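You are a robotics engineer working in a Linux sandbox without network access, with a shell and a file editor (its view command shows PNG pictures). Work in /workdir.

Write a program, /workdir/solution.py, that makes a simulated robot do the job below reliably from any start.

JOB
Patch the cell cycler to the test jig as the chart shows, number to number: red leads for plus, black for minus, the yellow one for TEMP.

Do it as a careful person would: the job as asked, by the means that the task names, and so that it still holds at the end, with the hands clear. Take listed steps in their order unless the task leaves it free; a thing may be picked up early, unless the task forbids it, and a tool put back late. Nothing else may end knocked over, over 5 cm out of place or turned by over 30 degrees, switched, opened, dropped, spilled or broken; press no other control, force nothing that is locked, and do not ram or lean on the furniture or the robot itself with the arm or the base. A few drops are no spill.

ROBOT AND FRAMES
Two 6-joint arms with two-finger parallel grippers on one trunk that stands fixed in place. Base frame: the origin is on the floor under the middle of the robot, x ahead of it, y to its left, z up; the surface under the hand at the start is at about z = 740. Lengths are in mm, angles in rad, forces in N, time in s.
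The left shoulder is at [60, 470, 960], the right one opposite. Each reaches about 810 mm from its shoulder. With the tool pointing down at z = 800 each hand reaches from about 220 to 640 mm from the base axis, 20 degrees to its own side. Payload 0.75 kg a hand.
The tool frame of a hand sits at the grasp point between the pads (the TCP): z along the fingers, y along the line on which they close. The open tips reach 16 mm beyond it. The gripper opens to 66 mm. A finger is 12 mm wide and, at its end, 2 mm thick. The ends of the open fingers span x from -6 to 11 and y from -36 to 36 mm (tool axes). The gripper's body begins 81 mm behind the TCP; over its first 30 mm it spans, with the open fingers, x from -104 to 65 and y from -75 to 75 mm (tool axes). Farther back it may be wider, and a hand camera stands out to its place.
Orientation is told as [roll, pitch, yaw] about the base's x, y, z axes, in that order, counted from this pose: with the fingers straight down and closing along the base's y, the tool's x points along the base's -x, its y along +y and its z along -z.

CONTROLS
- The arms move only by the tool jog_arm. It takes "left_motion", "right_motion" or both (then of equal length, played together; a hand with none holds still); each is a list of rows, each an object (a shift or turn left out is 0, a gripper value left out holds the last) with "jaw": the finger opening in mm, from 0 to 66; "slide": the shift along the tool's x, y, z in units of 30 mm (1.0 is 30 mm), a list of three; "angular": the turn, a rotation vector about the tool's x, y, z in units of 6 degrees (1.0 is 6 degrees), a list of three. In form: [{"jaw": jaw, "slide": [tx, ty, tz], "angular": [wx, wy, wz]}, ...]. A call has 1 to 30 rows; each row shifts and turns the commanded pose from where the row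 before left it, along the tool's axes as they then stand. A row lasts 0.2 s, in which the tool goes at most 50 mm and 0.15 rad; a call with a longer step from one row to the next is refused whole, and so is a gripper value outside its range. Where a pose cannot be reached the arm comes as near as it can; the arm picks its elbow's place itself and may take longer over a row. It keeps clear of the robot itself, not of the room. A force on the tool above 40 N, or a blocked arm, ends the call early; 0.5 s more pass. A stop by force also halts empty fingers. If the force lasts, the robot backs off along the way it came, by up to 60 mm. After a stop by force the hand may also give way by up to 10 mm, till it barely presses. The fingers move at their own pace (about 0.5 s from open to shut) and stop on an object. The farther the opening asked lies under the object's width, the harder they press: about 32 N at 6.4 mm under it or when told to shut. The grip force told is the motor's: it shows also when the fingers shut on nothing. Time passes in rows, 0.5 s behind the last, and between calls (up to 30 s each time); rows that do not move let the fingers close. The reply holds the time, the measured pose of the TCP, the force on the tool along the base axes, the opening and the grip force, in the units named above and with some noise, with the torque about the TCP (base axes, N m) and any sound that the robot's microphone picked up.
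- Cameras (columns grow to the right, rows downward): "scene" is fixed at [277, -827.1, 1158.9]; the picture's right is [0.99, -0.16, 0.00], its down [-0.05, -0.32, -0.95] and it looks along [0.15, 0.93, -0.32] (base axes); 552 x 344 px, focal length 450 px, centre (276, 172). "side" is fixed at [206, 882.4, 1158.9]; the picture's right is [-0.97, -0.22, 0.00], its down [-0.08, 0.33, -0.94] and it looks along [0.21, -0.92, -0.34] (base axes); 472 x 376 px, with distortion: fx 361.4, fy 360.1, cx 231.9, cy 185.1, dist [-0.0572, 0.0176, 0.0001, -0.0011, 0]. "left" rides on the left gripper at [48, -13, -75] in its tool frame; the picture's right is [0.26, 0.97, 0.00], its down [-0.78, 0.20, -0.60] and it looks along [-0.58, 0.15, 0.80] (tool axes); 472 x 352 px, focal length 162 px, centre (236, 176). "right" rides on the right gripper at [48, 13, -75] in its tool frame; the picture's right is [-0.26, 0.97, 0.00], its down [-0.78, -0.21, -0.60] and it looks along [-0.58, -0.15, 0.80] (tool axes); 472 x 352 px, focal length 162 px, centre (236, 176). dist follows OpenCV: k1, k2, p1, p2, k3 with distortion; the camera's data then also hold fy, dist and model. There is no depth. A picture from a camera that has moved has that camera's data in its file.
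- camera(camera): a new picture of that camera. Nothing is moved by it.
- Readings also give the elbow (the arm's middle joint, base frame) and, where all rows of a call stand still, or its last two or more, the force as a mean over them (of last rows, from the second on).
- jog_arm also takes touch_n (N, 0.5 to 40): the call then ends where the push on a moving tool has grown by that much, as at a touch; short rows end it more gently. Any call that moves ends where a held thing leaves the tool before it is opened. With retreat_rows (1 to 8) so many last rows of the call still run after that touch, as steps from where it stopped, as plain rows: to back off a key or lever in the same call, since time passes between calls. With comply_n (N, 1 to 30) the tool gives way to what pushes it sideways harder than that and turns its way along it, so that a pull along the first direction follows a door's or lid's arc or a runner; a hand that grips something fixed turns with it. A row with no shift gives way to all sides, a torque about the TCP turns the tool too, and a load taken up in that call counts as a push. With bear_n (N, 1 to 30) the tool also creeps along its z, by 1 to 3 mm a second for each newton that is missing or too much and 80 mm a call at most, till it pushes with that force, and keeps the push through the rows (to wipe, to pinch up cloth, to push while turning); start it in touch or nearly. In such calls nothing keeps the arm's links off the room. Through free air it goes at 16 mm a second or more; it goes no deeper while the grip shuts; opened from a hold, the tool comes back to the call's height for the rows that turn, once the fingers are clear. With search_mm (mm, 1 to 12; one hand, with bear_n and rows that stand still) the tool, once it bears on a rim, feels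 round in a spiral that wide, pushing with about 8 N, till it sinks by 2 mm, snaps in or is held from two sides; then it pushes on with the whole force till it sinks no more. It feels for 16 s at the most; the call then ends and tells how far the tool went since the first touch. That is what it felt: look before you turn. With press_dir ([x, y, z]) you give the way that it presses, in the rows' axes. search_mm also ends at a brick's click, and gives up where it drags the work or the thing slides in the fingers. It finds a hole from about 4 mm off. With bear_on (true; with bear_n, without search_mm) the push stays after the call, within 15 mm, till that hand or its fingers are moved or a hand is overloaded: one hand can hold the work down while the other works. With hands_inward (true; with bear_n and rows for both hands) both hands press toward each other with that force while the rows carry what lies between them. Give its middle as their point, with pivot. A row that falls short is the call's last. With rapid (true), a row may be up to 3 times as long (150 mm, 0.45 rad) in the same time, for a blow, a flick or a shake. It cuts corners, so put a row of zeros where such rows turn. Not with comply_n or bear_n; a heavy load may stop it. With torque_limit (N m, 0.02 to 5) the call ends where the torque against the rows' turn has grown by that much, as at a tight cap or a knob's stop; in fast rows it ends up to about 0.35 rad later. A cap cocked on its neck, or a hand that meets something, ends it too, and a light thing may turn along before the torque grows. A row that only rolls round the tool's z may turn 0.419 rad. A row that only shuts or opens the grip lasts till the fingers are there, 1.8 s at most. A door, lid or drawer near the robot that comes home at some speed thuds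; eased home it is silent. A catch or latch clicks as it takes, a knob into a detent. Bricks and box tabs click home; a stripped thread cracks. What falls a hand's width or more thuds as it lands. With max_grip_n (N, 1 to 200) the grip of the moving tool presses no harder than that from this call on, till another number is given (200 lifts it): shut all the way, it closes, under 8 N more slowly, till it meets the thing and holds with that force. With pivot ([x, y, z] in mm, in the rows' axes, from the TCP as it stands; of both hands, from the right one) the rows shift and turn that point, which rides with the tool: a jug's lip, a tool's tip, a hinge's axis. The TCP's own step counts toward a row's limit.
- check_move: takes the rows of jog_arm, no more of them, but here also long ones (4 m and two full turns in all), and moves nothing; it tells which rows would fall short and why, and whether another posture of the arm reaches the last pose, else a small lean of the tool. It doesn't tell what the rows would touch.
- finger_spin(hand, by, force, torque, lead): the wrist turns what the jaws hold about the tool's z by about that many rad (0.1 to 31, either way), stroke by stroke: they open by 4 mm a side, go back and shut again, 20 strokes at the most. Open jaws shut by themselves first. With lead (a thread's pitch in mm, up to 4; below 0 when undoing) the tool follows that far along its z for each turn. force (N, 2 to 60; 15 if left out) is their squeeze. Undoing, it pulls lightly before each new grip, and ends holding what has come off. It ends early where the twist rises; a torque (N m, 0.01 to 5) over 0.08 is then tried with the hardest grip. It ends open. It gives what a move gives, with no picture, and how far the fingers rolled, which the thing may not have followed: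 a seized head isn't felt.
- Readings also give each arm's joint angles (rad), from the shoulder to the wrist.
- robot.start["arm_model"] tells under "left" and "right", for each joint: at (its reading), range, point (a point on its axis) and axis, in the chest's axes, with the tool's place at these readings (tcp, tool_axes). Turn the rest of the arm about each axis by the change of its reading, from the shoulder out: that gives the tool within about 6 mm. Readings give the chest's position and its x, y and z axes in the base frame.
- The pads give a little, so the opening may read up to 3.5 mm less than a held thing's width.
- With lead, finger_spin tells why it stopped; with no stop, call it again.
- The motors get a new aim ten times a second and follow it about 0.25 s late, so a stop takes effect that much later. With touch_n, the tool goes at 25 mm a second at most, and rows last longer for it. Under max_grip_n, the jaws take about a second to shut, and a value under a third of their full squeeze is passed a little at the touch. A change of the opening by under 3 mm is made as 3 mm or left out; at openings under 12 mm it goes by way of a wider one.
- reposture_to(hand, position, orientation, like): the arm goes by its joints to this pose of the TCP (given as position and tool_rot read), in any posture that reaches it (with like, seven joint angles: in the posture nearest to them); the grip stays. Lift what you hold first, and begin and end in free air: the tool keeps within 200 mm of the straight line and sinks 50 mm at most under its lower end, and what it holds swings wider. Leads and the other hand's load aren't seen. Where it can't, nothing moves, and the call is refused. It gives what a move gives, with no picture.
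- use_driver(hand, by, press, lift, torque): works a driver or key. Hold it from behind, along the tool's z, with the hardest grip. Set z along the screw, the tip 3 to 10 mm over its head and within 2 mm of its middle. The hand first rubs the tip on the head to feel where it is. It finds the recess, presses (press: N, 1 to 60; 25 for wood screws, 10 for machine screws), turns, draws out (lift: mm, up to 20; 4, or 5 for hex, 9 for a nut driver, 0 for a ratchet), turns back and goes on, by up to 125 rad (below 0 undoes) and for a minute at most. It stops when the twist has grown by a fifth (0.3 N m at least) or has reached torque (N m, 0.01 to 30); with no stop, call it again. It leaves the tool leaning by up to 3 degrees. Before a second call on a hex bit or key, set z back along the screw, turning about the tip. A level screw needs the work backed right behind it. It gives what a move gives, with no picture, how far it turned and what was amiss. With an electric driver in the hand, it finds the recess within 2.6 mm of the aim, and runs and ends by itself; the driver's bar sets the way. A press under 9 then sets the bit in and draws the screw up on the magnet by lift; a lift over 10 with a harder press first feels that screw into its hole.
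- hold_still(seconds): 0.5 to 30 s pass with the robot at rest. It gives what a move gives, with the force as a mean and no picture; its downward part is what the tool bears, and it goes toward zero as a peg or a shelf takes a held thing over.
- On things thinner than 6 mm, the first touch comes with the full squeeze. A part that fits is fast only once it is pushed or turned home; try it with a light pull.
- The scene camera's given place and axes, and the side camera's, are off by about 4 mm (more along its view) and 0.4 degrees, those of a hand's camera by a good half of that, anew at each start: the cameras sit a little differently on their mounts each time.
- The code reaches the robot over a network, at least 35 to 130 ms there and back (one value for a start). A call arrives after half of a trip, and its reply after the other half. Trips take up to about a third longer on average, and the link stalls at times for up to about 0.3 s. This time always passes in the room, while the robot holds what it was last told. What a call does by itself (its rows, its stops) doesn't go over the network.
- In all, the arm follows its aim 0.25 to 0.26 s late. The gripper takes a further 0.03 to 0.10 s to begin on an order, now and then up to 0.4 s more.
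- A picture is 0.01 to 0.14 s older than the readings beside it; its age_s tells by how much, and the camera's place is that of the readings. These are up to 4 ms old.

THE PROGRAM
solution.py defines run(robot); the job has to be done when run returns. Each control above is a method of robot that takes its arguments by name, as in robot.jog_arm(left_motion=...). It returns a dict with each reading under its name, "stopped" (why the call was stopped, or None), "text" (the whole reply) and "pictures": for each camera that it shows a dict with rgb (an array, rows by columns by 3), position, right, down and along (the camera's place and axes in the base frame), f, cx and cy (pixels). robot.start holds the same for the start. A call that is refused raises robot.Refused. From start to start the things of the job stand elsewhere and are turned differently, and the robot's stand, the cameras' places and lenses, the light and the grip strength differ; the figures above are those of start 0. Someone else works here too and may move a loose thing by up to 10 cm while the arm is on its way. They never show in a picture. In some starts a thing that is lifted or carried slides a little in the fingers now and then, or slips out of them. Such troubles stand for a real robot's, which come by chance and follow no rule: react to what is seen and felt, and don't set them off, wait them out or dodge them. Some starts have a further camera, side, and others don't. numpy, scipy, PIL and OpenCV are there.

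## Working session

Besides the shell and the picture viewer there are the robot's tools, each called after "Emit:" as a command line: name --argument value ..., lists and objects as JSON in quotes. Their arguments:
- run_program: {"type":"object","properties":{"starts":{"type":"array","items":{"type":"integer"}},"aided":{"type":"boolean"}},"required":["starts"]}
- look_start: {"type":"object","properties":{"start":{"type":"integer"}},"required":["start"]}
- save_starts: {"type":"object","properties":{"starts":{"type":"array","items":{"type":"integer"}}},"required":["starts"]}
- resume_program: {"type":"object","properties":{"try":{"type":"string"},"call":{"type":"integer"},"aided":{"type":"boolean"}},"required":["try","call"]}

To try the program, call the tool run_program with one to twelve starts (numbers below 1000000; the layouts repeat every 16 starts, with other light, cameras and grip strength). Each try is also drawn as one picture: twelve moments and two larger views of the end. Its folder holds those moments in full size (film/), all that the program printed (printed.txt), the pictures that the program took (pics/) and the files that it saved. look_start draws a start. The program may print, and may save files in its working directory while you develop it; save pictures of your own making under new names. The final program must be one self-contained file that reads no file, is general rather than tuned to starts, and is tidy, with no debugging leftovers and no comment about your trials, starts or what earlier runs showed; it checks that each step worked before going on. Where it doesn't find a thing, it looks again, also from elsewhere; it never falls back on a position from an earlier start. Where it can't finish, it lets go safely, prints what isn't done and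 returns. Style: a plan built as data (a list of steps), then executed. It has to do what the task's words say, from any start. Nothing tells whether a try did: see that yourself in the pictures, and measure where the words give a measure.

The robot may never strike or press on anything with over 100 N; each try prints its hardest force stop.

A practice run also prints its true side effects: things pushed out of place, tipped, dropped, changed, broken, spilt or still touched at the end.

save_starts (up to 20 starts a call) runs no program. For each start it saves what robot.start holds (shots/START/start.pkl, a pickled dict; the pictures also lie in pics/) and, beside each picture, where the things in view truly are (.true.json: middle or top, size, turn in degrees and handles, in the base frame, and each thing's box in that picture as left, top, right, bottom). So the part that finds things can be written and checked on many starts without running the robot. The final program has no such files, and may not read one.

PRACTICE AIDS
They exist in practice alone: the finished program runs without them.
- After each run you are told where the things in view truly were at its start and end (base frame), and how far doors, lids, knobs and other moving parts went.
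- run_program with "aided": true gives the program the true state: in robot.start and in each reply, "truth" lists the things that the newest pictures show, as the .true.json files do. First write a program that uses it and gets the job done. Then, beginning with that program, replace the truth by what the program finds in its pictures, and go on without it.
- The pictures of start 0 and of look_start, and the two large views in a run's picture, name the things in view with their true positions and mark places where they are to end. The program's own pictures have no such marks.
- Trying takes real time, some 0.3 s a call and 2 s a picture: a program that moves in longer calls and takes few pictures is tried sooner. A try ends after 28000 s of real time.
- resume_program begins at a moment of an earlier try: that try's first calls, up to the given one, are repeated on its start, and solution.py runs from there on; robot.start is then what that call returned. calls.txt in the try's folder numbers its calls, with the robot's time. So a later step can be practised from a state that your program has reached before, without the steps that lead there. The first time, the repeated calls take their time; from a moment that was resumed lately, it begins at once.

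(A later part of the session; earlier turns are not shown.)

```bash
cd /workdir && cat src/30_plugs.py; cat dev.py
```

```text
# ---------------------------------------------------------------- seeing plugs

PIN_TIP, BODY_FRONT = 26., 12.                   # along a plug, from its middle
PLUG_RADIUS = 5.6
GRIP = -11.                                      # where the fingers hold it
SEEN = .58                                       # least score of a match that counts

# A finger as two convex pieces: tool x, distance outward from the pad, tool z.
FINGER = [np.array(piece, float) for piece in (
    [(8, 0, 16), (-4, 0, 16), (8, 2.5, 16), (-4, 2.5, 16), (19, 5.5, -38), (19, 22, -38),
     (-29, 8, -57), (-29, 28, -57), (12, 8, -60), (12, 28, -60)],
    [(19, 5.5, -38), (19, 24, -38), (26, 6, -47), (26, 28, -47), (27, 7, -56), (27, 30, -56),
     (20, 8, -80), (20, 30, -80), (-29, 8, -57), (-29, 28, -57), (-29, 8, -100), (-29, 30, -100)])]

# Stretches of a plug's outline: along, across, and the outward direction in the same terms.
OUTLINE = np.array(
    [[(s, side * PLUG_RADIUS, 0, side) for s in along]
     for along in ((-15, -12, -8, -4), (1, 4, 7, 10)) for side in (-1, 1)]
    + [[(s, side * r, 0, side) for s, r in ((-20, 3.4), (-22, 3.), (-24, 2.7), (-27.5, 1.6))] for side in (-1, 1)]
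    + [[(BODY_FRONT, side * r, 1, 0) for r in (3., 3.6, 4.2, 4.8)] for side in (-1, 1)]
    + [[(s, side * 1.7, 0, side) for s in (17, 19, 21)] + [(PIN_TIP - .1, side * .5, 1, 0)] for side in (-1, 1)])
PIN = slice(8, 10)

# Body, cable sleeve and pin as convex pieces.
PLUG_PIECES = [np.concatenate([s * X + r * np.roll(RING, 1, 1) for s, r in piece]) for piece in (
    ((-17.1, 5.53), (12.2, 5.53)), ((-25.6, 2.38), (-17.1, 3.9)), ((12.2, 1.63), (24., 1.63), (25.8, .92)))]
SCATTER = np.random.default_rng(0).uniform(-1, 1, (240, 5)) * (np.arange(240) > 0)[:, None]


def ramp(value, low, high):
    return np.clip((value - low) / (high - low), 0, 1)


def colour_maps(rgb):
    """For each lead colour, how much every pixel looks like it (0 to 1)."""
    r, g, b = np.moveaxis(cv2.GaussianBlur(rgb, (0, 0), .6) + 6, -1, 0)
    hue = (g - b) / np.maximum(r - b, 1)
    return {'red': ramp(r / g, 1.15, 1.6) * ramp(r / b, 1.1, 1.4) * ramp(hue, .5, .3),
            'yellow': ramp(g / b, 1.2, 1.55) * ramp(r / g, .8, .95) * ramp(hue, .35, .55),
            'black': (ramp(g / r, 1.75, 1.35) * ramp(r / g, 1.6, 1.25) * ramp(b / r, 1.9, 1.5)
                      * ramp(g / b, 1.5, 1.25) * ramp(g, 140, 95))}


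def finger_mask(picture, camera, opening):
    """Pixels that the hand's own fingers cover."""
    view = View(picture, camera)
    mask = np.zeros(view.rgb.shape[:2], np.uint8)
    for side in (-1, 1):
        for piece in FINGER:
            corners = view.pixel((piece + opening / 2 * Y) * [1, side, 1])
            cv2.fillConvexPoly(mask, cv2.convexHull(np.round(corners).astype(np.int32)), 1)
    return mask > 0


def beyond_body(points):
    """Which plug-frame points are not on the body's sides, where the fingers cast their shade."""
    return (points[:, 0] < -17) | (points[:, 0] > BODY_FRONT)


class Plug:
    """A plug's colour, its middle, the direction of its pin and how well it was seen."""

    def __init__(self, colour, centre, axis, score=0.):
        self.colour, self.centre, self.axis, self.score = colour, centre, axis, score

    def at(self, along):
        return self.centre + along * self.axis

    def seen_from(self, p, R):
        return Plug(self.colour, R.T @ (self.centre - p), R.T @ self.axis, self.score)

    @property
    def yaw(self):
        return np.arctan2(self.axis[1], self.axis[0])


class HandView(View):
    """A hand camera's picture, prepared for matching plugs; the fingers are left out."""

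    def __init__(self, picture, pose, camera, opening):
        super().__init__(picture, pose)
        hidden = np.where(finger_mask(picture, camera, opening), np.nan, 0).astype(np.float32)
        self.shade = np.log(cv2.GaussianBlur(self.rgb, (0, 0), .5) + 15) + hidden[..., None]
        self.like = {colour: like + hidden for colour, like in colour_maps(self.rgb).items()}

    def evidence(self, colour, centres, axes, gap):
        """Per pose and point of the outline: how clearly the picture shows that edge (0 to 1)."""
        across = unit(np.cross(axes, centres - self.p))
        lip = np.cross(axes, across) * np.sign(((centres - self.p) * axes).sum(1) + BODY_FRONT)[:, None]
        frame = np.stack([axes, across, lip], 1)
        s, t, ds, dt = OUTLINE.reshape(-1, 4).T
        bulge = np.sqrt(PLUG_RADIUS ** 2 - t * t) * (s == BODY_FRONT)

        def values(image, outward):
            points = centres[:, None] + np.c_[s + outward * ds, t + outward * dt, bulge] @ frame
            return sample(image, self.pixel(points).reshape(-1, *OUTLINE.shape[:2], 2))

        contrast = norm(values(self.shade, gap) - values(self.shade, -gap))
        like = values(self.like[colour], -2.2)
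        beyond = np.nan_to_num(values(self.like[colour], 2.6))
        like = like * (1 - .5 * beyond)
        like[:, PIN] = 1 - .7 * like[:, PIN]
        return like * np.tanh(contrast / .3) * (1 + .2 * contrast)

    def match(self, colour, centres, axes, gap=1.8):
        """How well plugs at these poses fit the picture; about 1 for a clear one."""
        parts = np.nan_to_num(self.evidence(colour, centres, axes, gap), nan=.25).mean(-1)
        return np.exp(np.log(parts + .05).mean(-1)) - .05

    def score(self, plug):
        return self.match(plug.colour, plug.centre[None], plug.axis[None])[0]

    def refine(self, plug, shifts, leans=()):
        """The best fitting pose within the given shifts of the middle and changes of the axis."""
        shifts, leans = np.array(shifts), np.reshape(leans, (-1, 3))
        centre, axis = plug.centre, plug.axis
        for scale, gap in ((1, 1.8), (.6, 1.5), (.35, 1.1), (.2, .8), (.1, .7)):
            centres = centre + scale * SCATTER[:, :len(shifts)] @ shifts
            axes = unit(axis + scale * SCATTER[:, 5 - len(leans):] @ leans)
            best = np.argsort(-self.match(plug.colour, centres, axes, gap))[:5]
            centre, axis = centres[best].mean(0), unit(axes[best].mean(0))
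        return Plug(plug.colour, centre, axis, self.score(Plug(plug.colour, centre, axis)))

    def frame(self, plug):
        """A plug's axes: along it, across the line of sight, and away from the camera."""
        side = unit(np.cross(plug.centre - self.p, plug.axis))
        return np.array([plug.axis, side, np.cross(plug.axis, side)])

    def silhouette(self, centre, frame):
        """A plug's outline, a point to each pixel of its length: plug-frame points and picture normals."""
        points, normals, body = [], [], None
        for piece in PLUG_PIECES:
            uv = self.pixel(centre + piece @ frame).astype(np.float32)
            hull = cv2.convexHull(uv, returnPoints=False).ravel()
            piece, uv = piece[np.r_[hull, hull[0]]], uv[np.r_[hull, hull[0]]]
            sides = np.diff(uv, axis=0)
            length = np.r_[0, np.cumsum(norm(sides))]
            for u in np.interp(np.arange(length[-1] - .1), length, np.arange(len(uv))):
                k = int(u)
                if body is None or cv2.pointPolygonTest(body, (uv[k] + (u - k) * sides[k]).tolist(), True) < -1.5:
                    points.append(piece[k] + (u - k) * (piece[k + 1] - piece[k]))
                    normals.append(unit(sides[k])[::-1] * [1, -1])
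            body = uv if body is None else body
        return np.array(points), np.array(normals)

    def edges(self, uv, normal, reach):
        """The strongest change of colour along each normal, and how far to trust it (0 to 1)."""
        steps = np.arange(-reach - 1.5, reach + 1.51, .25)
        values = sample(self.rgb, uv[:, None] + steps[:, None] * normal[:, None])
        change, steps = np.nan_to_num(norm(values[:, 4:] - values[:, :-4])), steps[2:-2]
        near = change * (abs(steps) <= reach)
        peak, top = steps[near.argmax(1)], near.max(1)
        weight = np.maximum(change - .5 * top[:, None], 0) * (abs(steps - peak[:, None]) < 1.1)
        return uv + np.c_[weight @ steps / (weight.sum(1) + 1e-9)] * normal, ramp(top, 12, 60) * (abs(peak) < reach)

    def measure(self, plug, spread):
        """Fit a near plug's outline to the picture's edges; `spread` is the doubt of its distance and tilt."""
        start = self.frame(plug)
        x, prior = np.zeros(6), np.diag(np.array([3, 1.5, *spread, .04, .15]) ** -2.)

        def pose(x):
            frame = turn([0, x[3], x[4]]) @ start
            return plug.at(GRIP) + x[:3] @ start - GRIP * frame[0], frame

        def outline(x):
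            centre, frame = pose(x)
            return self.pixel(centre + points @ frame) + x[5] * normal

        for reach in (3, 2, 1.5, 1.5):
            points, normal = self.silhouette(*pose(x))
            found, trust = self.edges(outline(x), normal, reach)
            trust *= beyond_body(points)
            r, *nudged = (((outline(x + dx) - found) * normal).sum(1) / .35 for dx in 1e-4 * np.eye(7, 6, -1))
            x = x + robust_step(r, (nudged - r).T / 1e-4, prior, x, (8, 4, 2, 1.5, 1.5), trust ** 2)[0]
        centre, frame = pose(x)
        return Plug(plug.colour, centre, frame[0], plug.score)

    def fit(self, plug):
        """How much of a near plug's pin and sleeve lies on edges of the picture (0 to 1)."""
        frame = self.frame(plug)
        points, normal = self.silhouette(plug.centre, frame)
        uv = self.pixel(plug.centre + points @ frame)
        found, trust = self.edges(uv, normal, 1.5)
        along = unit(self.pixel(plug.at(5)) - self.pixel(plug.centre))
        return np.average(trust * np.exp(-(((uv - found) * normal).sum(1) / .6) ** 2),
                          weights=beyond_body(points) * (1 + 2 * abs(normal @ along)))

    def without_glints(self, colour, size):
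        """A colour's map with narrow gaps closed; `size` is in pixels a millimetre."""
        return cv2.morphologyEx(np.nan_to_num(self.like[colour]), cv2.MORPH_CLOSE, np.ones((int(5 * size) | 1,) * 2))

    def lying_plugs(self, colour, level, inside):
        """Plugs of one colour on a level surface, at places for which inside() holds."""
        size = self.focal[0] / max(self.p[2] - level, 60)
        like = self.without_glints(colour, size)
        solid = cv2.blur(like, (int(6 * size) | 1,) * 2) > .6
        stride = max(1, int(2.4 * size))
        seeds = np.argwhere(solid[::stride, ::stride])[:, ::-1] * stride
        seeds = self.on_level(seeds[self.ray(seeds)[:, 2] < -.55], level + PLUG_RADIUS)
        seeds = seeds[inside(seeds)]
        around = sample(self.shade, self.pixel(seeds[:, None] + 10 * RING))
        apart = np.nan_to_num(norm(around - sample(self.shade, self.pixel(seeds))[:, None]), nan=1) > .2
        along = sample(like, self.pixel(seeds[:, None] + 9 * RING)) > .4
        seed, way = np.nonzero(np.roll(apart, 8, 1) & np.roll(apart, -8, 1) & along & np.roll(along, 16, 1))
        centres, axes, plugs = seeds[seed], RING[way], []
        score = self.match(colour, centres, axes) if len(seed) else np.zeros(1)
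        while score.max() > .45:
            k = score.argmax()
            ways = [self.refine(Plug(colour, centres[k] + shift * axes[k], way * axes[k]),
                                [2.5 * X, 2.5 * Y], .12 * np.cross(Z, axes[k])) for way, shift in ((1, 0), (-1, -8))]
            plugs.append(max(ways, key=lambda plug: plug.score + .3 * self.shine(plug)))
            offset = centres - centres[k]
            score[(abs(offset @ axes[k]) < 28) & (norm(np.cross(offset, axes[k])) < 8)] = 0
        return [plug for plug in plugs if plug.score > SEEN]

    def shine(self, plug):
        """How much whiter the pin is than the body."""
        pin, body = (sample(self.shade, self.pixel(plug.at(np.c_[along]))).min(1).mean()
                     for along in ([16, 19, 22], [-9, -3, 3]))
        return np.nan_to_num(pin - body)

    def crowded(self, plug):
        """Whether another lead runs so close beside a lying plug that the fingers would take it along."""
        along, across = np.array([[15, 18, 21], [-24, -27, -30]]), np.c_[[-1, 1]] * np.arange(6, 14.1, .5)
        points = plug.at(along[..., None, None, None]) + across[..., None] * np.cross(Z, plug.axis) - 4 * Z
        return np.nan_to_num(sample(sum(self.like.values()), self.pixel(points))).max(-1).mean(1).min(0).max() > .65

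    def stands(self, colour, socket):
        """Whether a plug of this colour stands in a socket."""
        body = np.mgrid[6:27:4, -2.5:3:2.5].reshape(2, -1).T @ [Z, unit(np.cross(Z, socket - self.p))]
        return np.nan_to_num(sample(self.like[colour], self.pixel(socket + body))).mean() > .55

    def blobs(self, colour, distance):
        """How much each pixel lies in a patch of this colour that is about as wide as a plug."""
        size = self.focal[0] / distance
        solid = cv2.blur(self.without_glints(colour, size), (int(10 * size) | 1,) * 2)
        return solid - .8 * cv2.morphologyEx(solid, cv2.MORPH_OPEN, np.ones((int(24 * size) | 1,) * 2))

    def follow(self, plug, reach, lean=.06):
        """A free plug's pose in this picture, when it is known within a few millimetres."""
        ahead = unit(plug.centre - self.p)
        side = unit(np.cross(plug.axis, ahead))
        centres = plug.centre + np.mgrid[-reach:reach + 1, -reach:reach + 1].reshape(2, -1).T @ [side, plug.axis]
        best = centres[self.match(plug.colour, centres, np.tile(plug.axis, (len(centres), 1))).argmax()]
        return self.refine(Plug(plug.colour, best, plug.axis), [6 * ahead, 1.2 * side, 1.5 * plug.axis], lean * side)


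def hanging_plug(views, colour, near):
    """The plug that hangs near a place, from two pictures taken well apart."""
    blobs = [view.blobs(colour, view.depth(near)) for view in views]

    def cover(points):
        return np.prod([np.nan_to_num(sample(b, view.pixel(points))) for b, view in zip(blobs, views)], 0)

    seeds = near + np.mgrid[-60:61:2., -60:61:2., -40:61:3.].reshape(3, -1).T
    seeds = seeds[np.argsort(-cover(seeds))[:900]]
    leans = np.mgrid[-1:1.01:.125, -1:1.01:.125].reshape(2, -1).T
    axes = np.array([turn([*lean, 0]) @ -Z for lean in leans if norm(lean) <= 1])
    seeds, axes = np.repeat(seeds, len(axes), 0), np.tile(axes, (len(seeds), 1))
    best = np.argsort(-cover(seeds) - cover(seeds - 11 * axes) - cover(seeds + 11 * axes))[:6000]
    centres, axes = (seeds + 4 * axes)[best], axes[best]
    best = np.prod([view.match(colour, centres, axes) for view in views], 0).argmax()
    plugs = [view.follow(Plug(colour, centres[best], axes[best]), 4, .15) for view in views]
    rays = [unit(plug.centre - view.p) for plug, view in zip(plugs, views)]
    axis = unit(np.cross(*(np.cross(ray, plug.axis) for ray, plug in zip(rays, plugs))))
    across = [np.eye(3) - np.outer(ray, ray) for ray in rays]
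    centre = np.linalg.solve(sum(across), sum(A @ view.p for A, view in zip(across, views)))
    return Plug(colour, centre, -axis * np.sign(axis[2]), min(plug.score for plug in plugs))



import pickle,time,traceback,zlib
np.set_printoptions(precision=1,suppress=True,linewidth=200)
LOG=[];T0=time.time()
def wrap_(cls,name,after):
    f=getattr(cls,name)
    def g(s,*a,**k):
        r=f(s,*a,**k);after(s,r,*a,**k);return r
    setattr(cls,name,g)
def _look(s,v,*a,**k):
    if traceback.extract_stack()[-3].name in('depth',) and TRUTH and traceback.extract_stack()[-4].name=='seat':print('  T%d'%len(LOG),*['%d,%d,%d t%d y%d'%(*t[1],t[3] or 0,t[2] or 0) for t in truth(s.pose[0],25)],end='')
    v.tag=len(LOG);v.found=[]
    LOG.append(('cam',dict(pic=v.picture,hand=s.hand,q=s.q,state=s.world.state.copy(),width=s.opening,where=traceback.extract_stack()[-3].name,found=v.found,held=s.plug and vars(s.plug).copy(),call=CALLS[0],truth=list(TRUTH))))
wrap_(Arm,'look',_look)
def _fol(v,p,near,*a):
    v.found.append(vars(p).copy())
    if len(a)<2:print('  follow',v.tag,p.centre,p.centre-near.centre,(p.axis*57)[:2],round(p.score,2))
wrap_(HandView,'follow',_fol)
_hp=hanging_plug
def hanging_plug(views,c,near):
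    t=time.process_time();p=_hp(views,c,near);print('  hang',views[0].tag,p.centre,(p.axis*57)[:2],round(p.score,2),truth(p.centre,80),round(time.process_time()-t,1));return p
def _lying(v,P,*a):
    v.found+=[vars(p).copy() for p in P];print('  lying',v.tag,[(p.centre.round().astype(int).tolist(),round(np.degrees(p.yaw)),round(float(p.score),2)) for p in P])
wrap_(HandView,'lying_plugs',_lying)
def _h(p):return p and (np.array([p.centre@HELD_AXIS,p.centre[1],p.centre@HELD_DEPTH,p.axis[1]*57,p.axis@HELD_DEPTH*57]),round(float(p.score),2))
wrap_(Job,'grip',lambda s,r,arm,*a,**k:print('  grip',arm.hand,_h(arm.plug),arm.opening))
wrap_(Job,'check_grip',lambda s,r,arm,*a,**k:print('  check',len(LOG)-1,arm.hand,_h(arm.plug),arm.opening,'trim %.0f'%(1e3*arm.trim)))
JOINTS=[];CUR={}
def _at(arm):
    j,n=CUR['j'],CUR['n'];a=unit(j.over(arm,n,0)[1]@HELD_DEPTH*[1,1,0]);return np.array([a,np.cross(Z,a),Z])@j.offset(arm,n)
_sw=Job.sweep
def sweep(s,arm,*a):
    print('  wipe',arm.hand[0],end=' ');r=_sw(s,arm,*a);print('OK' if r else 'FAIL','trim %.0f'%(1e3*arm.trim));return r
Job.sweep=sweep
_se=Job.seat
def seat_(s,arm,*a):
    print('  push',arm.hand[0],_at(arm),end=' ');r=_se(s,arm,*a);print(_at(arm),'snap' if arm.snapped else 'SILENT','OK' if r else 'FAIL');return r
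Job.seat=seat_
wrap_(Arm,'wipe',lambda s,r,*a:print('%.0f,%.0f,%.0f/%.0f'%(*(_at(s)*[1,1,10]),s.force[2]),end=' '))
wrap_(Job,'depth',lambda s,r,arm,n:print('=>',_at(arm),'F%.0f'%arm.force[2],end=' '))
wrap_(Arm,'settle',lambda s,r,p,R:print('  settle',CALLS[0],p-s.pose[0]))
wrap_(Arm,'read',lambda s,r,reply:hasattr(s,'aim') and JOINTS.append((s.hand,CALLS[0],s.q,s.aim,s.force,s.torque,[f.name for f in traceback.extract_stack()[-7:-2]])))
CALLS=[0];TRUTH=[];CP={}
class Spy:
    def __init__(s,r):s.r=r;s.start=r.start;s.Refused=r.Refused;LOG.append(('start',r.start))
    def __getattr__(s,n):
        def f(**k):
            try:o=getattr(s.r,n)(**k)
            except s.r.Refused as e:
                print('  REFUSED',n,str(e)[:200]);raise
            CALLS[0]+=1
            if o.get('truth') and n=='camera':TRUTH[:]=o['truth'] if isinstance(o['truth'],list) else [o['truth']]
            if n=='camera' and 'heard' in o['text']:print('  NOTE camera',o['text'])
            if n!='camera':
                LOG.append((n,{a:b for a,b in o.items() if a not in('pictures','truth','text')}))
                x=[l for l in o['text'].split('\n') if not l.startswith(('the left tool went','the right tool went','stops so far','stopped in row','left_','right_','chest','time_s','left joints','right joints'))]
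                if (x and x!=['heard: snap']) or (o['stopped'] and 'sank' not in o['stopped']):print('  NOTE',CALLS[0],n,o['stopped'],x)
            return o
        return f
def snap(robot,cams=('scene','side')):
    for k in cams:
        if k in robot.start['pictures']:LOG.append(('fixed',dict(pic=robot.camera(camera=k)['pictures'][k],name=k)))
def truth(near,r=60):
    return [(t['name'][0],t['centre'],t.get('yaw'),t.get('tilt')) for t in TRUTH if 'plug' in t.get('name','') and norm(np.array(t['centre'])-near)<r]
def _plain(x):
    if isinstance(x,Plug):return ('PLUG',dict(vars(x)))
    if isinstance(x,Arm):return ('ARM',x.hand)
    if isinstance(x,dict):return {_plain(k):_plain(v) for k,v in x.items()}
    if isinstance(x,list):return [_plain(v) for v in x]
    return x
def _rich(x,j):
    if isinstance(x,tuple) and len(x)==2 and isinstance(x[0],str):
        if x[0]=='PLUG':
            p=Plug(None,None,None);vars(p).update(x[1]);return p
        if x[0]=='ARM':return j.arms[HANDS.index(x[1])]
    if isinstance(x,dict):return {_rich(k,j):_rich(v,j) for k,v in x.items()}
    if isinstance(x,list):return [_rich(v,j) for v in x]
    return x
def _parts(j):return dict(job=j,world=j.world,**dict(zip(HANDS,j.arms)))
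def checkpoint(j):
    CP[CALLS[0]]=pickle.dumps({n:{k:_plain(v) for k,v in vars(o).items() if k not in('robot','world','arms','chain','other','view')} for n,o in _parts(j).items()})
_init=Job.__init__
def __init__(j,robot):
    if 'RESUME' in globals():
        start,cp,CALLS[0]=pickle.loads(zlib.decompress(RESUME));robot.start=start;LOG[0]=('start',start)
    _init(j,robot);CUR['j']=j
    if 'RESUME' in globals():
        for n,d in pickle.loads(cp).items():vars(_parts(j)[n]).update({k:_rich(v,j) for k,v in d.items()})
        CUR['skip']=j.at
Job.__init__=__init__
class Stop(Exception):pass
def traced(f):
    def g(j,name):
        if CUR.get('skip',(f.__name__,name))!=(f.__name__,name):return
        CUR.pop('skip',0);CUR['n']=name;j.at=(f.__name__,name)
        if j.at==globals().get('UNTIL'):raise Stop()
        print('==',name,f.__name__,CALLS[0],len(LOG));checkpoint(j)
        try:
            globals().get('HOOKS',{}).pop(j.at,lambda j:0)(j)
            f(j,name)
        except Mishap as e:
            print('\nMISHAP',name,CALLS[0],len(LOG),end=' ');snap(j.arms[0].robot);CUR['fails']=CUR.get('fails',0)+1
            if CUR['fails']>globals().get('MAXFAIL',8):print(e);raise Stop()
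            raise
    return g
PLAN=[(traced(f),n) for f,n in PLAN];Job.recover=traced(Job.recover);Job.put_down=traced(Job.put_down)
_run=run
def run(robot):
    robot=Spy(robot)
    try:_run(robot)
    except Stop:print('STOP')
    except Exception:print(traceback.format_exc()[-900:])
    snap(robot);finish()
def finish():
    pickle.dump(JOINTS,open('joints.pkl','wb'));pickle.dump(CP,open('cp.pkl','wb'))
    print('real s',round(time.time()-T0));pickle.dump(LOG,open('log.pkl','wb'));print('\n'*3000)
```

```bash
cd /workdir && cat slide_t.py; cat jam2.py; cat zt.py; diff old/src_038/50_job.py src/50_job.py; diff old/src_038/40_arms.py src/40_arms.py
```

```text
import pickle, numpy as np
from lib import *
from multiprocessing import Pool
np.set_printoptions(precision=1, suppress=True, linewidth=200)
D = pickle.load(open('slide.pkl', 'rb'))
def one(e):
    view = HandView(e['pic'], e['mount'], e['mount'], e['width']); held = Plug(**e['held'])
    plug = max((view.measure(Plug(held.colour, held.at(s), held.axis), (1.3, .1)) for s in (-7.5, -6, -4, -2.5, -1, .5, 2)), key=lambda p: view.fit(p) - .015 * norm(p.centre - held.centre))
    a = -(plug.centre - held.centre) @ held.axis
    s = np.arange(-2, 9, .25); n = len(s); best = []
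    for y in (-.6, -.3, 0, .3, .6):
        ev = np.nan_to_num(view.evidence(held.colour, held.at(np.c_[-s]) + y * Y, np.tile(held.axis, (n, 1)), .6)).mean(-1); best.append(ev[:, 4:8].sum(1))
    return e['high'], e['raw'], e['raw'] + a, e['raw'] + s[np.max(best, 0).argmax()], held.colour == 'black'
r = np.array(Pool(8).map(one, D))
for k in (1, 2, 3):
    for nm, m in (('home', r[:, 0] < .5), ('high', r[:, 0] > 1.5)):
        for b in (0, 1):
            mm = m & (r[:, 4] == b); print(k, nm, 'black' if b else 'colour', mm.sum(), np.percentile((r[:, k] - r[:, 0])[mm], [0, 2, 10, 50, 90, 98, 100]))
import sys, glob, pickle, re, numpy as np
from lib import *
want = sys.argv[2].split(','); lim = int(sys.argv[3]); most = int(sys.argv[4]); n = 0
for d in sorted(glob.glob(f'runs/{sys.argv[1]}*')):
    L = pickle.load(open(d + '/log.pkl', 'rb')); J = pickle.load(open(d + '/joints.pkl', 'rb'))
    t = open(d + '/printed.txt').read()
    kinds = re.findall(r'KIND (\w+) (\S+)\n', t)
    starts = [j for j in J if j[6][-3] == 'bear' and j[6][-4] == 'seat']
    starts = [j for k, j in enumerate(starts) if k % 2 == 0]
    cams = [e for k, e in L if k == 'cam']; w = World(L[0][1])
    for (kind, err), s, nxt in zip(kinds, starts, starts[1:] + [(0, 9999)]):
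        seq = []
        for e in cams:
            if s[1] < e['call'] < nxt[1]:
                if e['where'] != 'depth' or e['hand'] != s[0]: break
                seq.append(e)
        if kind not in want or len(seq) < lim or n >= most: continue
        n += 1; out = []
        for e in seq:
            w.state = e['state']; p, R = w.tool(e['hand'], e['q']); g = Plug(**e['held']); grip = p + R @ g.at(GRIP)
            S = w.sockets(); so = S[norm(S - grip).argmin()]; o = heading(w.chain[e['hand']].sign * e['q'][0])
            T = min((x for x in e['truth'] if 'plug' in x['name']), key=lambda x: norm(np.array(x['centre']) - grip), default=None)
            tr = '' if T is None or norm(np.array(T['centre']) - grip) > 30 else ' T%.0f t%s' % (T['centre'][2] - (794 if e['hand'] == 'right' else 819), T.get('tilt'))
            F = [j for j in J if j[0] == e['hand'] and j[1] < e['call']][-1][4]
            out.append('%.1f,%.1f,%.1f/%.0f,%.0f%s' % ((grip - so) @ o, (grip - so) @ np.cross(Z, o), (p + R @ g.at(PIN_TIP) - so)[2], -F @ o, F[2], tr))
        print(d[14:], s[1], s[0][0], kind, err, 'dep %.1f' % (g.at(GRIP) @ HELD_DEPTH), '|'.join(out).replace('tNone', ''))
import sys, glob, pickle, numpy as np
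for d in sorted(glob.glob(f'runs/{sys.argv[1]}*')):
    L = pickle.load(open(d + '/log.pkl', 'rb')); seen = []; out = []
    for k, e in L:
        if k != 'cam': continue
        for t in e['truth']:
            if 'plug' not in t['name']: continue
            c = np.array(t['centre']); home = 794.4 if c[1] < 50 else 819.4
            hit = [s for s in seen if np.linalg.norm(s[:2] - c[:2]) < 9]
            if hit:
                if abs(hit[0][2] - c[2]) > 1.5 and c[2] - home < 13: out.append(f"{e['call']}{e['hand'][0]}:{t['name'][0]}{c[1]:.0f}:{c[2] - home:.0f}")
                if abs(hit[0][2] - c[2]) > 1.5: hit[0][:] = c
            elif c[0] > 480 and abs(c[2] - home) < 1: seen.append(c)
    print(d[5:], len(seen), *out[:40])
13c13,14
< PUSHES = [(0, (16, 21)), (0, (21, 25)), (2.5, (18, 23)), (-2.5, (18, 23)), (1, (22, 27)), (-1.5, (22, 27))]
---
> # Rounds of pushing a plug: how far beyond the socket the grip is steered, and the forces.
> PUSHES = [(0, (16, 21)), (0, (22, 25))] + [(lean, (22, 24, 26)) for lean in (-2, 2, -4, 4, 0)]
56,57c57,58
<     def offset(self, arm, name):
<         return arm.tip - self.world.socket(self.box[arm], name)
---
>     def offset(self, arm, name, along=PIN_TIP):
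>         return arm.on_plug(along) - self.world.socket(self.box[arm], name)
279a281
>         self.pull_out(arm, name)
317a320,324
>     def rock(self, arm, name, force, lean):
>         """Push or pull a plug whose pin is in its socket, steering the grip to this far beyond it."""
>         miss = lean - self.offset(arm, name, GRIP) @ arm.outward
>         arm.press(force, np.clip(6 * miss - arm.force @ arm.outward, -20, 25))
> 
319,323c326,331
<         """Push the plug home till it snaps, from a little farther or nearer each time in case it
<         stands aslant; if no snap was heard, try it with a light pull."""
<         for shift, forces in PUSHES:
<             at = self.offset(arm, name)
<             if arm.snapped or not -13.5 < at[2] < -2 or norm(at[:2]) > 9:
---
>         """Push the plug home till it snaps, rocking it in case it binds; if no snap was heard,
>         try it with a light pull."""
>         p, R = self.over(arm, name, self.offset(arm, name)[2] * Z)
>         arm.bear(p + (PIN_TIP - GRIP) * (R @ arm.plug.axis) * [1, 1, 0], R, 9)
>         for lean, forces in PUSHES:
>             if arm.snapped or not -13.5 < self.offset(arm, name)[2] < -2:
325,327d332
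<             p, R = self.over(arm, name, at[2] * Z)
<             p += (PIN_TIP - GRIP) * (R @ arm.plug.axis) * [1, 1, 0]
<             arm.bear(p + shift * R @ HELD_DEPTH, R, 9)
330c335
<                     arm.press(force)
---
>                     self.rock(arm, name, force, lean)
335,336c340,341
<             arm.move(arm.pose[0] + 8 * Z)
<             if self.depth(arm, name) < 11.5:
---
>             self.rock(arm, name, -8, 0)
>             if self.depth(arm, name) < 12.5:
341a347,358
>     def pull_out(self, arm, name):
>         """If the pin is in its socket, draw it straight out."""
>         at = self.offset(arm, name)
>         if norm(at[:2]) > 20 or at[2] > -2:
>             return
>         for lean, forces in [(0, (12,))] + PUSHES:
>             for force in forces:
>                 self.rock(arm, name, -force, lean)
>                 if self.offset(arm, name)[2] > 0:
>                     return self.seated.discard((self.box[arm], name))
>         raise Mishap('the plug does not come out')
> 
362,364c379
<             at = self.offset(arm, name)
<             if norm(at[:2]) < 20 and at[2] < -2:
<                 self.pull_out(arm, name)
---
>             self.pull_out(arm, name)
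373,379d387
< 
<     def pull_out(self, arm, name):
<         for force in (12, 17, 21, 24, 27, 30) * 2:
<             arm.press(-force)
<             if self.offset(arm, name)[2] > 0:
<                 return self.seated.discard((self.box[arm], name))
<         raise Mishap('the plug does not come out')
47c47,50
<     def tip(self):
---
>     def outward(self):
>         return heading(self.chain.sign * self.q[0])
> 
>     def on_plug(self, along):
49c52
<         return p + R @ self.plug.at(PIN_TIP)
---
>         return p + R @ self.plug.at(along)
173,175c176,179
<     def press(self, force):
<         """Set the motors' torques so that the fingertips bear straight down with this force."""
<         torques = self.chain.jacobian(self.q).T @ np.r_[self.force - force * Z, 1000 * self.torque]
---
>     def press(self, force, thrust=0.):
>         """Set the motors' torques so that the fingertips bear down, and outward, with these forces."""
>         excess = self.force - force * Z + thrust * self.outward
>         torques = self.chain.jacobian(self.q).T @ np.r_[excess, 1000 * self.torque]
```

```bash
cd /workdir && cat src/10_geom.py src/20_world.py
```

```text
"""Patch the cell cycler to the test jig, number to number: red for plus, black for minus, yellow for TEMP.

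For each lead, one hand picks a plug off the table and raises it, and the other takes the plug that then
hangs free. The left hand plugs into the cycler and the right one into the jig: each wipes its pin over
the socket until it catches, and pushes until it snaps. The hand cameras find the boxes and plugs, and
every picture that shows sockets also corrects the arms' readings. Lengths are in mm, angles in rad.
"""
from collections import Counter
from contextlib import suppress
from itertools import product

import numpy as np
import cv2
from scipy.spatial.transform import Rotation

# ---------------------------------------------------------------- geometry

HANDS = ('left', 'right')
X, Y, Z = np.eye(3)
TOOL_DOWN = np.diag([-1., 1., -1.])
TOOL_IN_WRIST = np.array([[0., 0, 1], [0, 1, 0], [-1, 0, 0]])
UPPER_ARM = np.array([60., 0, 300])
FOREARM, HAND_LENGTH = 300., 199.7
SIDE = {'left': -1, 'right': 1}
deg = np.radians


def turn(vector):
    return cv2.Rodrigues(np.asarray(vector, float))[0]


def turn_vector(R):
    return Rotation.from_matrix(R).as_rotvec()


def unit(v):
    return v / (np.linalg.norm(v, axis=-1, keepdims=True) + 1e-12)


def norm(v):
    return np.linalg.norm(v, axis=-1)


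def wrap(angle):
    return (angle + np.pi) % (2 * np.pi) - np.pi


def heading(yaw):
    return np.array([np.cos(yaw), np.sin(yaw), 0.])


class Chain:
    """Kinematics of one arm, with six joint angles from the shoulder out."""

    def __init__(self, hand, start):
        model = start['arm_model'][hand]
        self.sign = SIDE[hand]
        self.shoulder = np.round(start['chest position']) + model['point'][1]
        self.low, self.high = np.delete(model['range'], 2, axis=0).T

    def pose(self, q):
        R = turn(self.sign * q[0] * Z) @ turn(q[1] * Y)
        p = self.shoulder + R @ UPPER_ARM
        R = R @ turn((q[2] - np.pi / 2) * Y)
        p = p + FOREARM * R[:, 0]
        R = R @ turn(self.sign * q[3] * X) @ turn(q[4] * Y) @ turn(self.sign * q[5] * X)
        return p + HAND_LENGTH * R[:, 0], R @ TOOL_IN_WRIST

    def joints(self, p, R, near=None):
        """Angles for a pose, the wrist bent as in `near`; out of reach the elbow is straight."""
        w = p - HAND_LENGTH * R[:, 2] - self.shoulder
        upper, crank = norm(UPPER_ARM), np.arctan2(UPPER_ARM[0], UPPER_ARM[2])
        bend = np.arccos(np.clip((w @ w - upper ** 2 - FOREARM ** 2) / (2 * upper * FOREARM), -1, 1))
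        swing = np.arctan2(w[1], w[0])
        lean = (np.arctan2(norm(w[:2]), w[2])
                - np.arctan2(FOREARM * np.sin(bend), upper + FOREARM * np.cos(bend)))
        M = (turn(swing * Z) @ turn((lean + bend - np.pi / 2) * Y)).T @ R @ TOOL_IN_WRIST.T
        q = np.array([self.sign * swing, lean - crank, bend + crank,
                      self.sign * np.arctan2(M[1, 0], -M[2, 0]), np.arccos(np.clip(M[0, 0], -1, 1)),
                      self.sign * np.arctan2(M[0, 1], M[0, 2])])
        other = np.r_[q[:3], wrap(q[3] + np.pi), -q[4], wrap(q[5] + np.pi)]
        return other if near is not None and norm(other - near) < norm(q - near) else q

    def jacobian(self, q, point=np.zeros(3)):
        """Shift of a tool-frame point (rows 0-2) and turn of the tool (rows 3-5) per joint."""
        p, R = self.pose(q)
        moved = [self.pose(q + step) for step in 1e-5 * np.eye(6)]
        return np.array([np.r_[a + B @ point - p - R @ point, turn_vector(B @ R.T)] for a, B in moved]).T / 1e-5


class View:
    """A picture and the pose of the camera that took it; pixel centres are whole numbers."""

    def __init__(self, picture, pose=None):
        self.picture = picture
        self.rgb = np.asarray(picture['rgb'], np.float32)
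        self.focal = np.array([picture['f'], picture.get('fy', picture['f'])])
        self.centre = np.array([picture['cx'], picture['cy']]) - .5
        self.dist = picture.get('dist')
        self.p, self.R = pose or (np.array(picture['position'], float),
                                  np.array([picture[k] for k in ('right', 'down', 'along')], float).T)

    def depth(self, points):
        return (points - self.p) @ self.R[:, 2]

    def pixel(self, points):
        c = (points - self.p) @ self.R
        xy = c[..., :2] / np.maximum(c[..., 2:], 1.)
        if self.dist is not None:
            k1, k2, p1, p2, k3 = self.dist
            x, y = xy[..., 0], xy[..., 1]
            r = x * x + y * y
            gain = 1 + k1 * r + k2 * r ** 2 + k3 * r ** 3
            xy = np.stack([x * gain + 2 * p1 * x * y + p2 * (r + 2 * x * x),
                           y * gain + p1 * (r + 2 * y * y) + 2 * p2 * x * y], -1)
        return xy * self.focal + self.centre

    def ray(self, uv):
        xy = (np.asarray(uv, float) - self.centre) / self.focal
        return unit(np.concatenate([xy, np.ones_like(xy[..., :1])], -1) @ self.R.T)

    def on_level(self, uv, z):
        ray = self.ray(uv)
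        return self.p + ray * (z - self.p[2]) / ray[..., 2:]


def robust_step(r, J, prior, away, widths, trust=1.):
    """Least-squares step that discounts outliers, and the information matrix behind it."""
    step = np.zeros(len(away))
    for width in widths:
        weight = trust / (1 + ((r + J @ step) / width) ** 2) ** 2
        information = prior + J.T * weight @ J
        step = -np.linalg.solve(information, prior @ away + J.T * weight @ r)
    return step, information


def sample(image, uv):
    """Bilinear values of an image at pixels of any shape; NaN outside."""
    count = uv[..., 0].size
    grid = np.zeros((count // 512 + 1, 512, 2), np.float32)
    grid.reshape(-1, 2)[:count] = np.clip(uv, -9, 9999).reshape(-1, 2)
    values = cv2.remap(image, grid, None, cv2.INTER_LINEAR, borderValue=(np.nan,) * 4)
    return values.reshape(-1, *image.shape[2:])[:count].reshape(uv.shape[:-1] + image.shape[2:])


# ---------------------------------------------------------------- boxes and calibration

TABLE = 740.
BOXES = ('cycler', 'jig')
BOX_TOP = {'cycler': TABLE + 67.5, 'jig': TABLE + 42.5}
BOX_OUTLINE = {'cycler': ((-51, -142), (109, 98)), 'jig': ((-51, -142), (169, 98))}
SOCKETS = {f'{n}{pole}': (x, 115. - 46 * n) for pole, x in (('+', 21.), ('-', -21.)) for n in (1, 2, 3, 4)}
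SOCKETS['TEMP'] = (-1., -115.)
PATTERN = np.array([complex(*xy) for xy in SOCKETS.values()])
SOCKET_RADIUS = 10.35
COLOUR = {name: {'+': 'red', '-': 'black'}.get(name[-1], 'yellow') for name in SOCKETS}
ALL_SOCKETS = [(box, name) for box in BOXES for name in SOCKETS]
RING = np.array([heading(a) for a in np.arange(32) * np.pi / 16])

# Outline of the finger nearer to the hand's camera, and of the other: tool x, outward from the pad, tool z.
FINGER_EDGES = np.array([[(-22.1, 5.65, -44.14), (-.85, -.16, 15.76), (8.72, .35, 17.33), (16.65, 18.4, -23.08)],
                         [(-22.91, 6.23, -43.65), (-1.05, 0, 15.61), (8.81, .41, 16.31), (15.96, 15.32, -18.74)]])


def round_spots(rgb):
    """Colour and pixel of every red, yellow or dark elliptic spot."""
    r, g, b = np.moveaxis(rgb, -1, 0)
    value = rgb.max(-1)
    masks = {'red': (r > 1.35 * g) & (r > 1.2 * b) & (r > 60) & (g < 1.5 * b + 10),
             'yellow': (r > 1.3 * b) & (g > 1.2 * b) & (r > .9 * g) & (r > 80) & (r < 1.6 * g),
             'black': value < .62 * cv2.morphologyEx(value, cv2.MORPH_CLOSE, np.ones((31, 31)))}
    spots = []
    for colour, mask in masks.items():
        outlines, tree = cv2.findContours(mask.astype(np.uint8), cv2.RETR_CCOMP, cv2.CHAIN_APPROX_NONE)
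        for k, outline in enumerate(outlines):
            if tree[0][k][3] < 0 and len(outline) >= 16:
                centre, axes, _ = cv2.fitEllipse(outline)
                if min(axes) > max(5, .4 * max(axes)) and abs(
                        cv2.contourArea(outline) / (np.pi / 4 * axes[0] * axes[1]) - 1) < .08:
                    spots.append((colour, np.array(centre)))
    return spots


def rising_edges(image, uv, normal, reach):
    """Near each pixel, where the image brightens most along a normal, and whether it clearly does."""
    steps = np.arange(-reach - 1, reach + 1.01, .25)
    values = sample(image, uv[..., None, :] + steps[:, None] * normal[..., None, :])
    rise, steps = np.nan_to_num(values[..., 6:] - values[..., :-6]), steps[3:-3]
    peak, top = rise.argmax(-1), rise.max(-1)
    weight = np.maximum(rise - .5 * top[..., None], 0) * (abs(steps - steps[peak][..., None]) < 1.6)
    shift = weight @ steps / (weight.sum(-1) + 1e-9)
    return (uv + shift[..., None] * normal,
            np.isfinite(values).all(-1) & (top > 18) & (peak > 1) & (peak < len(steps) - 2))


def socket_edges(view, centres, reach):
    """Points on the sockets' rims: socket, place on the rim, pixel and outward normal."""
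    rim = view.pixel(centres[:, None] + SOCKET_RADIUS * RING)
    spoke = rim - view.pixel(centres)[:, None]
    tangent = np.roll(rim, -1, 1) - np.roll(rim, 1, 1)
    normal = unit(tangent[..., ::-1] * [1, -1])
    normal *= np.sign((spoke * normal).sum(-1, keepdims=True))
    uv, valid = rising_edges(view.rgb[..., 2], rim, normal, reach)
    valid &= ((view.depth(centres) > 30) & (norm(spoke).min(1) > 2.2))[:, None]
    return *np.nonzero(valid), uv[valid], normal[valid]


def rim_contrast(view, centres):
    """How clearly the picture shows a socket round each of these points (0 to 1)."""
    inner, outer = (sample(view.rgb[..., 2], view.pixel(centres[..., None, :] + radius * RING[::2]))
                    for radius in (SOCKET_RADIUS - 2.5, SOCKET_RADIUS + 2.5))
    return np.maximum(np.nan_to_num(np.clip((outer - inner) / (outer + 20) * 3, -1, 1)).mean(-1), 0) ** 2


def finger_outline(hand, opening, onward=0.):
    """Tool-frame points along the straight edges of both fingers."""
    spacing = np.linspace(.03, .95, 20), np.linspace(.2, .8, 6), np.linspace(.08, .95, 14)
    corners = (FINGER_EDGES + opening / 2 * Y) * [[[1, SIDE[hand], 1]], [[1, -SIDE[hand], 1]]]
    return np.concatenate([a + np.c_[u + onward] * (b - a)
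                           for line in corners for a, b, u in zip(line, line[1:], spacing)])


class World:
    """Kalman estimate of both boxes' places and of each arm's joint and camera errors."""

    ARM_SPREAD = np.r_[.02, .02, .02, .06, .06, .08,        # joint offsets
                       .002, .003, .003, .008, .008, .01,   # joint play, new after every long move
                       3., 3., 3.,                          # offset of the position reading
                       1.6, 1.6, 2.2, .005, .005, .005]     # camera mount
    BOX_SPREAD = np.array([60., 60., .3])

    def __init__(self, start):
        self.chain = {hand: Chain(hand, start) for hand in HANDS}
        self.mount = {}
        for hand in HANDS:
            tool = Rotation.from_euler('xyz', start[hand + '_tool_rot']).as_matrix() @ TOOL_DOWN
            self.mount[hand] = (np.array([47.65, 12.65 * SIDE[hand], -75.]),
                                turn(turn_vector(tool.T @ View(start['pictures'][hand]).R)))
        self.part = {'cycler': np.arange(3), 'jig': np.arange(3, 6),
                     'left': np.arange(6, 27), 'right': np.arange(27, 48)}
        self.state = np.zeros(48)
        self.cov = np.diag(np.r_[self.BOX_SPREAD, self.BOX_SPREAD, self.ARM_SPREAD, self.ARM_SPREAD] ** 2)
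        self.found = set()

    def tool(self, hand, q, state=None):
        """True pose of the tool at read joint angles."""
        e = (self.state if state is None else state)[self.part[hand]]
        p, R = self.chain[hand].pose(q + e[:6] + e[6:12])
        return p + e[12:15], R

    def joints(self, hand, p, R, near=None):
        """Joint readings at which the tool truly has this pose."""
        e = self.state[self.part[hand]]
        return self.chain[hand].joints(p - e[12:15], R, near) - e[:6] - e[6:12]

    def camera_in_tool(self, hand, state=None):
        e = (self.state if state is None else state)[self.part[hand]]
        return self.mount[hand][0] + e[15:18], turn(e[18:]) @ self.mount[hand][1]

    def camera(self, hand, q, state=None):
        p, R = self.tool(hand, q, state)
        offset, axes = self.camera_in_tool(hand, state)
        return p + R @ offset, R @ axes

    def box(self, box, state=None):
        x, y, yaw = (self.state if state is None else state)[self.part[box]]
        return np.array([x, y, BOX_TOP[box]]), turn(yaw * Z)

    def socket(self, box, name):
        p, R = self.box(box)
        return p + R[:, :2] @ SOCKETS[name]

    def sockets(self, state=None):
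        local = np.array(list(SOCKETS.values()))
        return np.concatenate([p + local @ R[:, :2].T for p, R in (self.box(b, state) for b in BOXES)])

    def beside_boxes(self, points):
        """Which points lie clear of both boxes, seen from above."""
        clear = np.ones(len(points), bool)
        for box, (low, high) in BOX_OUTLINE.items():
            p, R = self.box(box)
            local = (points - p) @ R[:, :2]
            clear &= ~((local > low) & (local < high)).all(1)
        return clear

    def on_table(self, points):
        return (points[:, 0] > 180) & (points[:, 1] < 360) & self.beside_boxes(points)

    def loosen(self, hand, travel):
        """The joints' play is known the less the farther they have moved."""
        play = self.part[hand][6:12]
        keep = np.exp(-travel / .25)
        self.state[play] *= keep
        self.cov[play] *= keep
        self.cov[:, play] *= keep
        self.cov[play, play] += (1 - keep ** 2) * self.ARM_SPREAD[6:12] ** 2

    def jostle(self, box, amount=1):
        """A box that was touched may have shifted a little."""
        self.cov[self.part[box], self.part[box]] += (amount * np.array([1.5, 1.5, .012])) ** 2

    def solve(self, hand, misfit, state=None, rounds=4):
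        """Robust iterated Kalman step for residuals given in standard deviations."""
        used = np.r_[np.arange(6), self.part[hand]]
        state = (self.state if state is None else state).copy()
        prior = np.linalg.inv(self.cov)
        for _ in range(rounds):
            r = misfit(state)
            J = np.zeros((len(r), len(state)))
            for k in used:
                nudged = state.copy()
                nudged[k] += 1e-5
                J[:, k] = (misfit(nudged) - r) / 1e-5
            step, information = robust_step(r, J, prior, state - self.state, (20, 8, 4, 2, 1, 1, 1))
            state += step
        return state, np.linalg.inv(information)

    def fit_mount(self, hand, view, opening):
        """Find how the camera sits on the hand from the outline of the open fingers."""
        points, grey = finger_outline(hand, opening), view.rgb.mean(-1)
        view.p, view.R = self.camera_in_tool(hand)
        uv = view.pixel(points).reshape(2, -1, 2)
        normal = unit(view.pixel(finger_outline(hand, opening, .01)) - view.pixel(points))[:, ::-1] * [1, -1]
        normal *= np.sign((normal * (uv - uv.mean(1, keepdims=True)).reshape(-1, 2)).sum(1, keepdims=True))
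        shifted = view.pixel(points - np.mgrid[-6:7., -6:7., -7:8.].reshape(3, -1).T[:, None])
        inner, outer = (sample(np.log(grey + 10), shifted + side * normal) for side in (-2, 2))
        uv, state = shifted[np.nan_to_num(np.clip(outer - inner, -.5, .5)).sum(1).argmax()], self.state

        def outline(s):
            view.p, view.R = self.camera_in_tool(hand, s)
            return view.pixel(points)

        for reach in (4., 2.5):
            found, valid = rising_edges(grey, uv, normal, reach)
            state, cov = self.solve(hand, lambda s: ((outline(s) - found) * normal).sum(1)[valid] / .6, state, 2)
            uv = outline(state)
        if (valid & (abs(((uv - found) * normal).sum(1)) < .6)).mean() > .6:
            self.state, self.cov = state, cov

    def find_boxes(self, hand, q, view):
        """Match the socket pattern to the round spots of a picture; returns the boxes seen."""
        spots = round_spots(view.rgb)
        if len(spots) < 5:
            return []
        uv = np.array([s[1] for s in spots])
        alike = np.array([[COLOUR[name] == s[0] for s in spots] for name in SOCKETS])
        index, pixels, seen = [], [], []
        for b, box in enumerate(BOXES):
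            places = view.on_level(uv, BOX_TOP[box])
            around = np.nan_to_num(sample(view.rgb, view.pixel(places[:, None] + 14 * RING)))
            r, g, bl = np.median(around, axis=1).T
            fits = alike & (view.ray(uv)[:, 2] < -.2) & ((bl > 1.3 * r) == (box == 'jig')) & (g < 1.25 * bl)
            w = places[:, 0] + 1j * places[:, 1]
            pairs, best = np.argwhere(fits), (0,)
            for i, m in pairs:
                for j, n in pairs[pairs[:, 0] > i]:
                    spin = (w[n] - w[m]) / (PATTERN[j] - PATTERN[i])
                    if abs(abs(spin) - 1) < .2 and spin.real > 0:
                        origin = w[m] - spin * PATTERN[i]
                        gap = np.where(fits, abs((origin + spin * PATTERN)[:, None] - w), 99)
                        score = np.maximum(0, 1 - (gap.min(1) / 9) ** 2).sum()
                        if score > best[0]:
                            best = (score, origin, spin, gap)
            if best[0] < 4.5:
                continue
            _, origin, spin, gap = best
            hit = np.flatnonzero(gap.min(1) < 9)
            if 8 not in hit and len(set(hit % 4)) < 4:
                continue
            part, place = self.part[box], np.array([origin.real, origin.imag, np.angle(spin)])
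            if box not in self.found:
                self.state[part] = place
                self.cov[part], self.cov[:, part] = 0, 0
                self.cov[part, part] = self.BOX_SPREAD ** 2
                self.found.add(box)
            seen.append(box)
            index += list(9 * b + hit)
            pixels += list(uv[gap.argmin(1)[hit]])

        def misfit(state, spread):
            view.p, view.R = self.camera(hand, q, state)
            return (view.pixel(self.sockets(state)[index]) - pixels).ravel() / spread

        if seen:
            rough, _ = self.solve(hand, lambda s: misfit(s, 6.))
            self.state, self.cov = self.solve(hand, lambda s: misfit(s, 1.5), rough)
            view.p, view.R = self.camera(hand, q)
        return seen

    def best_shift(self, view):
        """The shift of the camera, by up to a centimetre, that lays the sockets best on the picture."""
        centres = self.sockets()
        centres = centres[(view.depth(centres) > 30) & np.isfinite(sample(view.rgb[..., 2], view.pixel(centres)))]
        centres = centres[np.argsort(norm(centres - view.p))[:6]]
        shifts = np.mgrid[-10:11:2., -10:11:2., -8:9:1.].reshape(3, -1).T
        return shifts[(rim_contrast(view, centres - shifts[:, None]).sum(1) - norm(shifts) / 60).argmax()]

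    def search_box(self, box, view):
        """Take a box to stand where its sockets show best, within a hand's width of its last place."""
        part = self.part[box]
        rims = rim_contrast(view, self.box(box)[0] + np.mgrid[-240:241:2., -240:241:2., :1].T[0])
        changes = np.mgrid[-110:111:2.5, -110:111:2.5, -.6:.6:.025].reshape(3, -1).T
        places = np.c_[changes @ [1, 1j, 0]] + np.c_[np.exp(1j * (self.state[part[2]] + changes[:, 2]))] * PATTERN
        self.state[part] += changes[sample(rims, np.dstack([places.real, places.imag]) / 2 + 120).sum(1).argmax()]
        self.jostle(box, 3)

    def track(self, hand, q, view):
        """Refine the estimate on the sockets' rims; returns the share of each rim that fits."""
        self.cov[np.arange(6), np.arange(6)] += np.tile([.1, .1, .0005], 2) ** 2
        shown, state, cov = np.zeros(len(ALL_SOCKETS)), self.state, self.cov
        view.p = view.p + self.best_shift(view)
        for reach in (3.5, 2.):
            socket, place, uv, normal = socket_edges(view, self.sockets(state), reach)
            if len(socket) < 25:
                shown[:] = 0
                break

            def misfit(s):
                view.p, view.R = self.camera(hand, q, s)
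                rim = self.sockets(s)[socket] + SOCKET_RADIUS * RING[place]
                return ((view.pixel(rim) - uv) * normal).sum(1) / .9

            state, cov = self.solve(hand, misfit, state, rounds=2)
            shown = np.bincount(socket[abs(misfit(state)) < .8], minlength=len(shown)) / len(RING)
        if (shown > .55).sum() >= 2 or shown.max() > .7:
            self.state, self.cov = state, cov
        else:
            shown[:] = 0
        view.p, view.R = self.camera(hand, q)
        return dict(zip(ALL_SOCKETS, shown))
```

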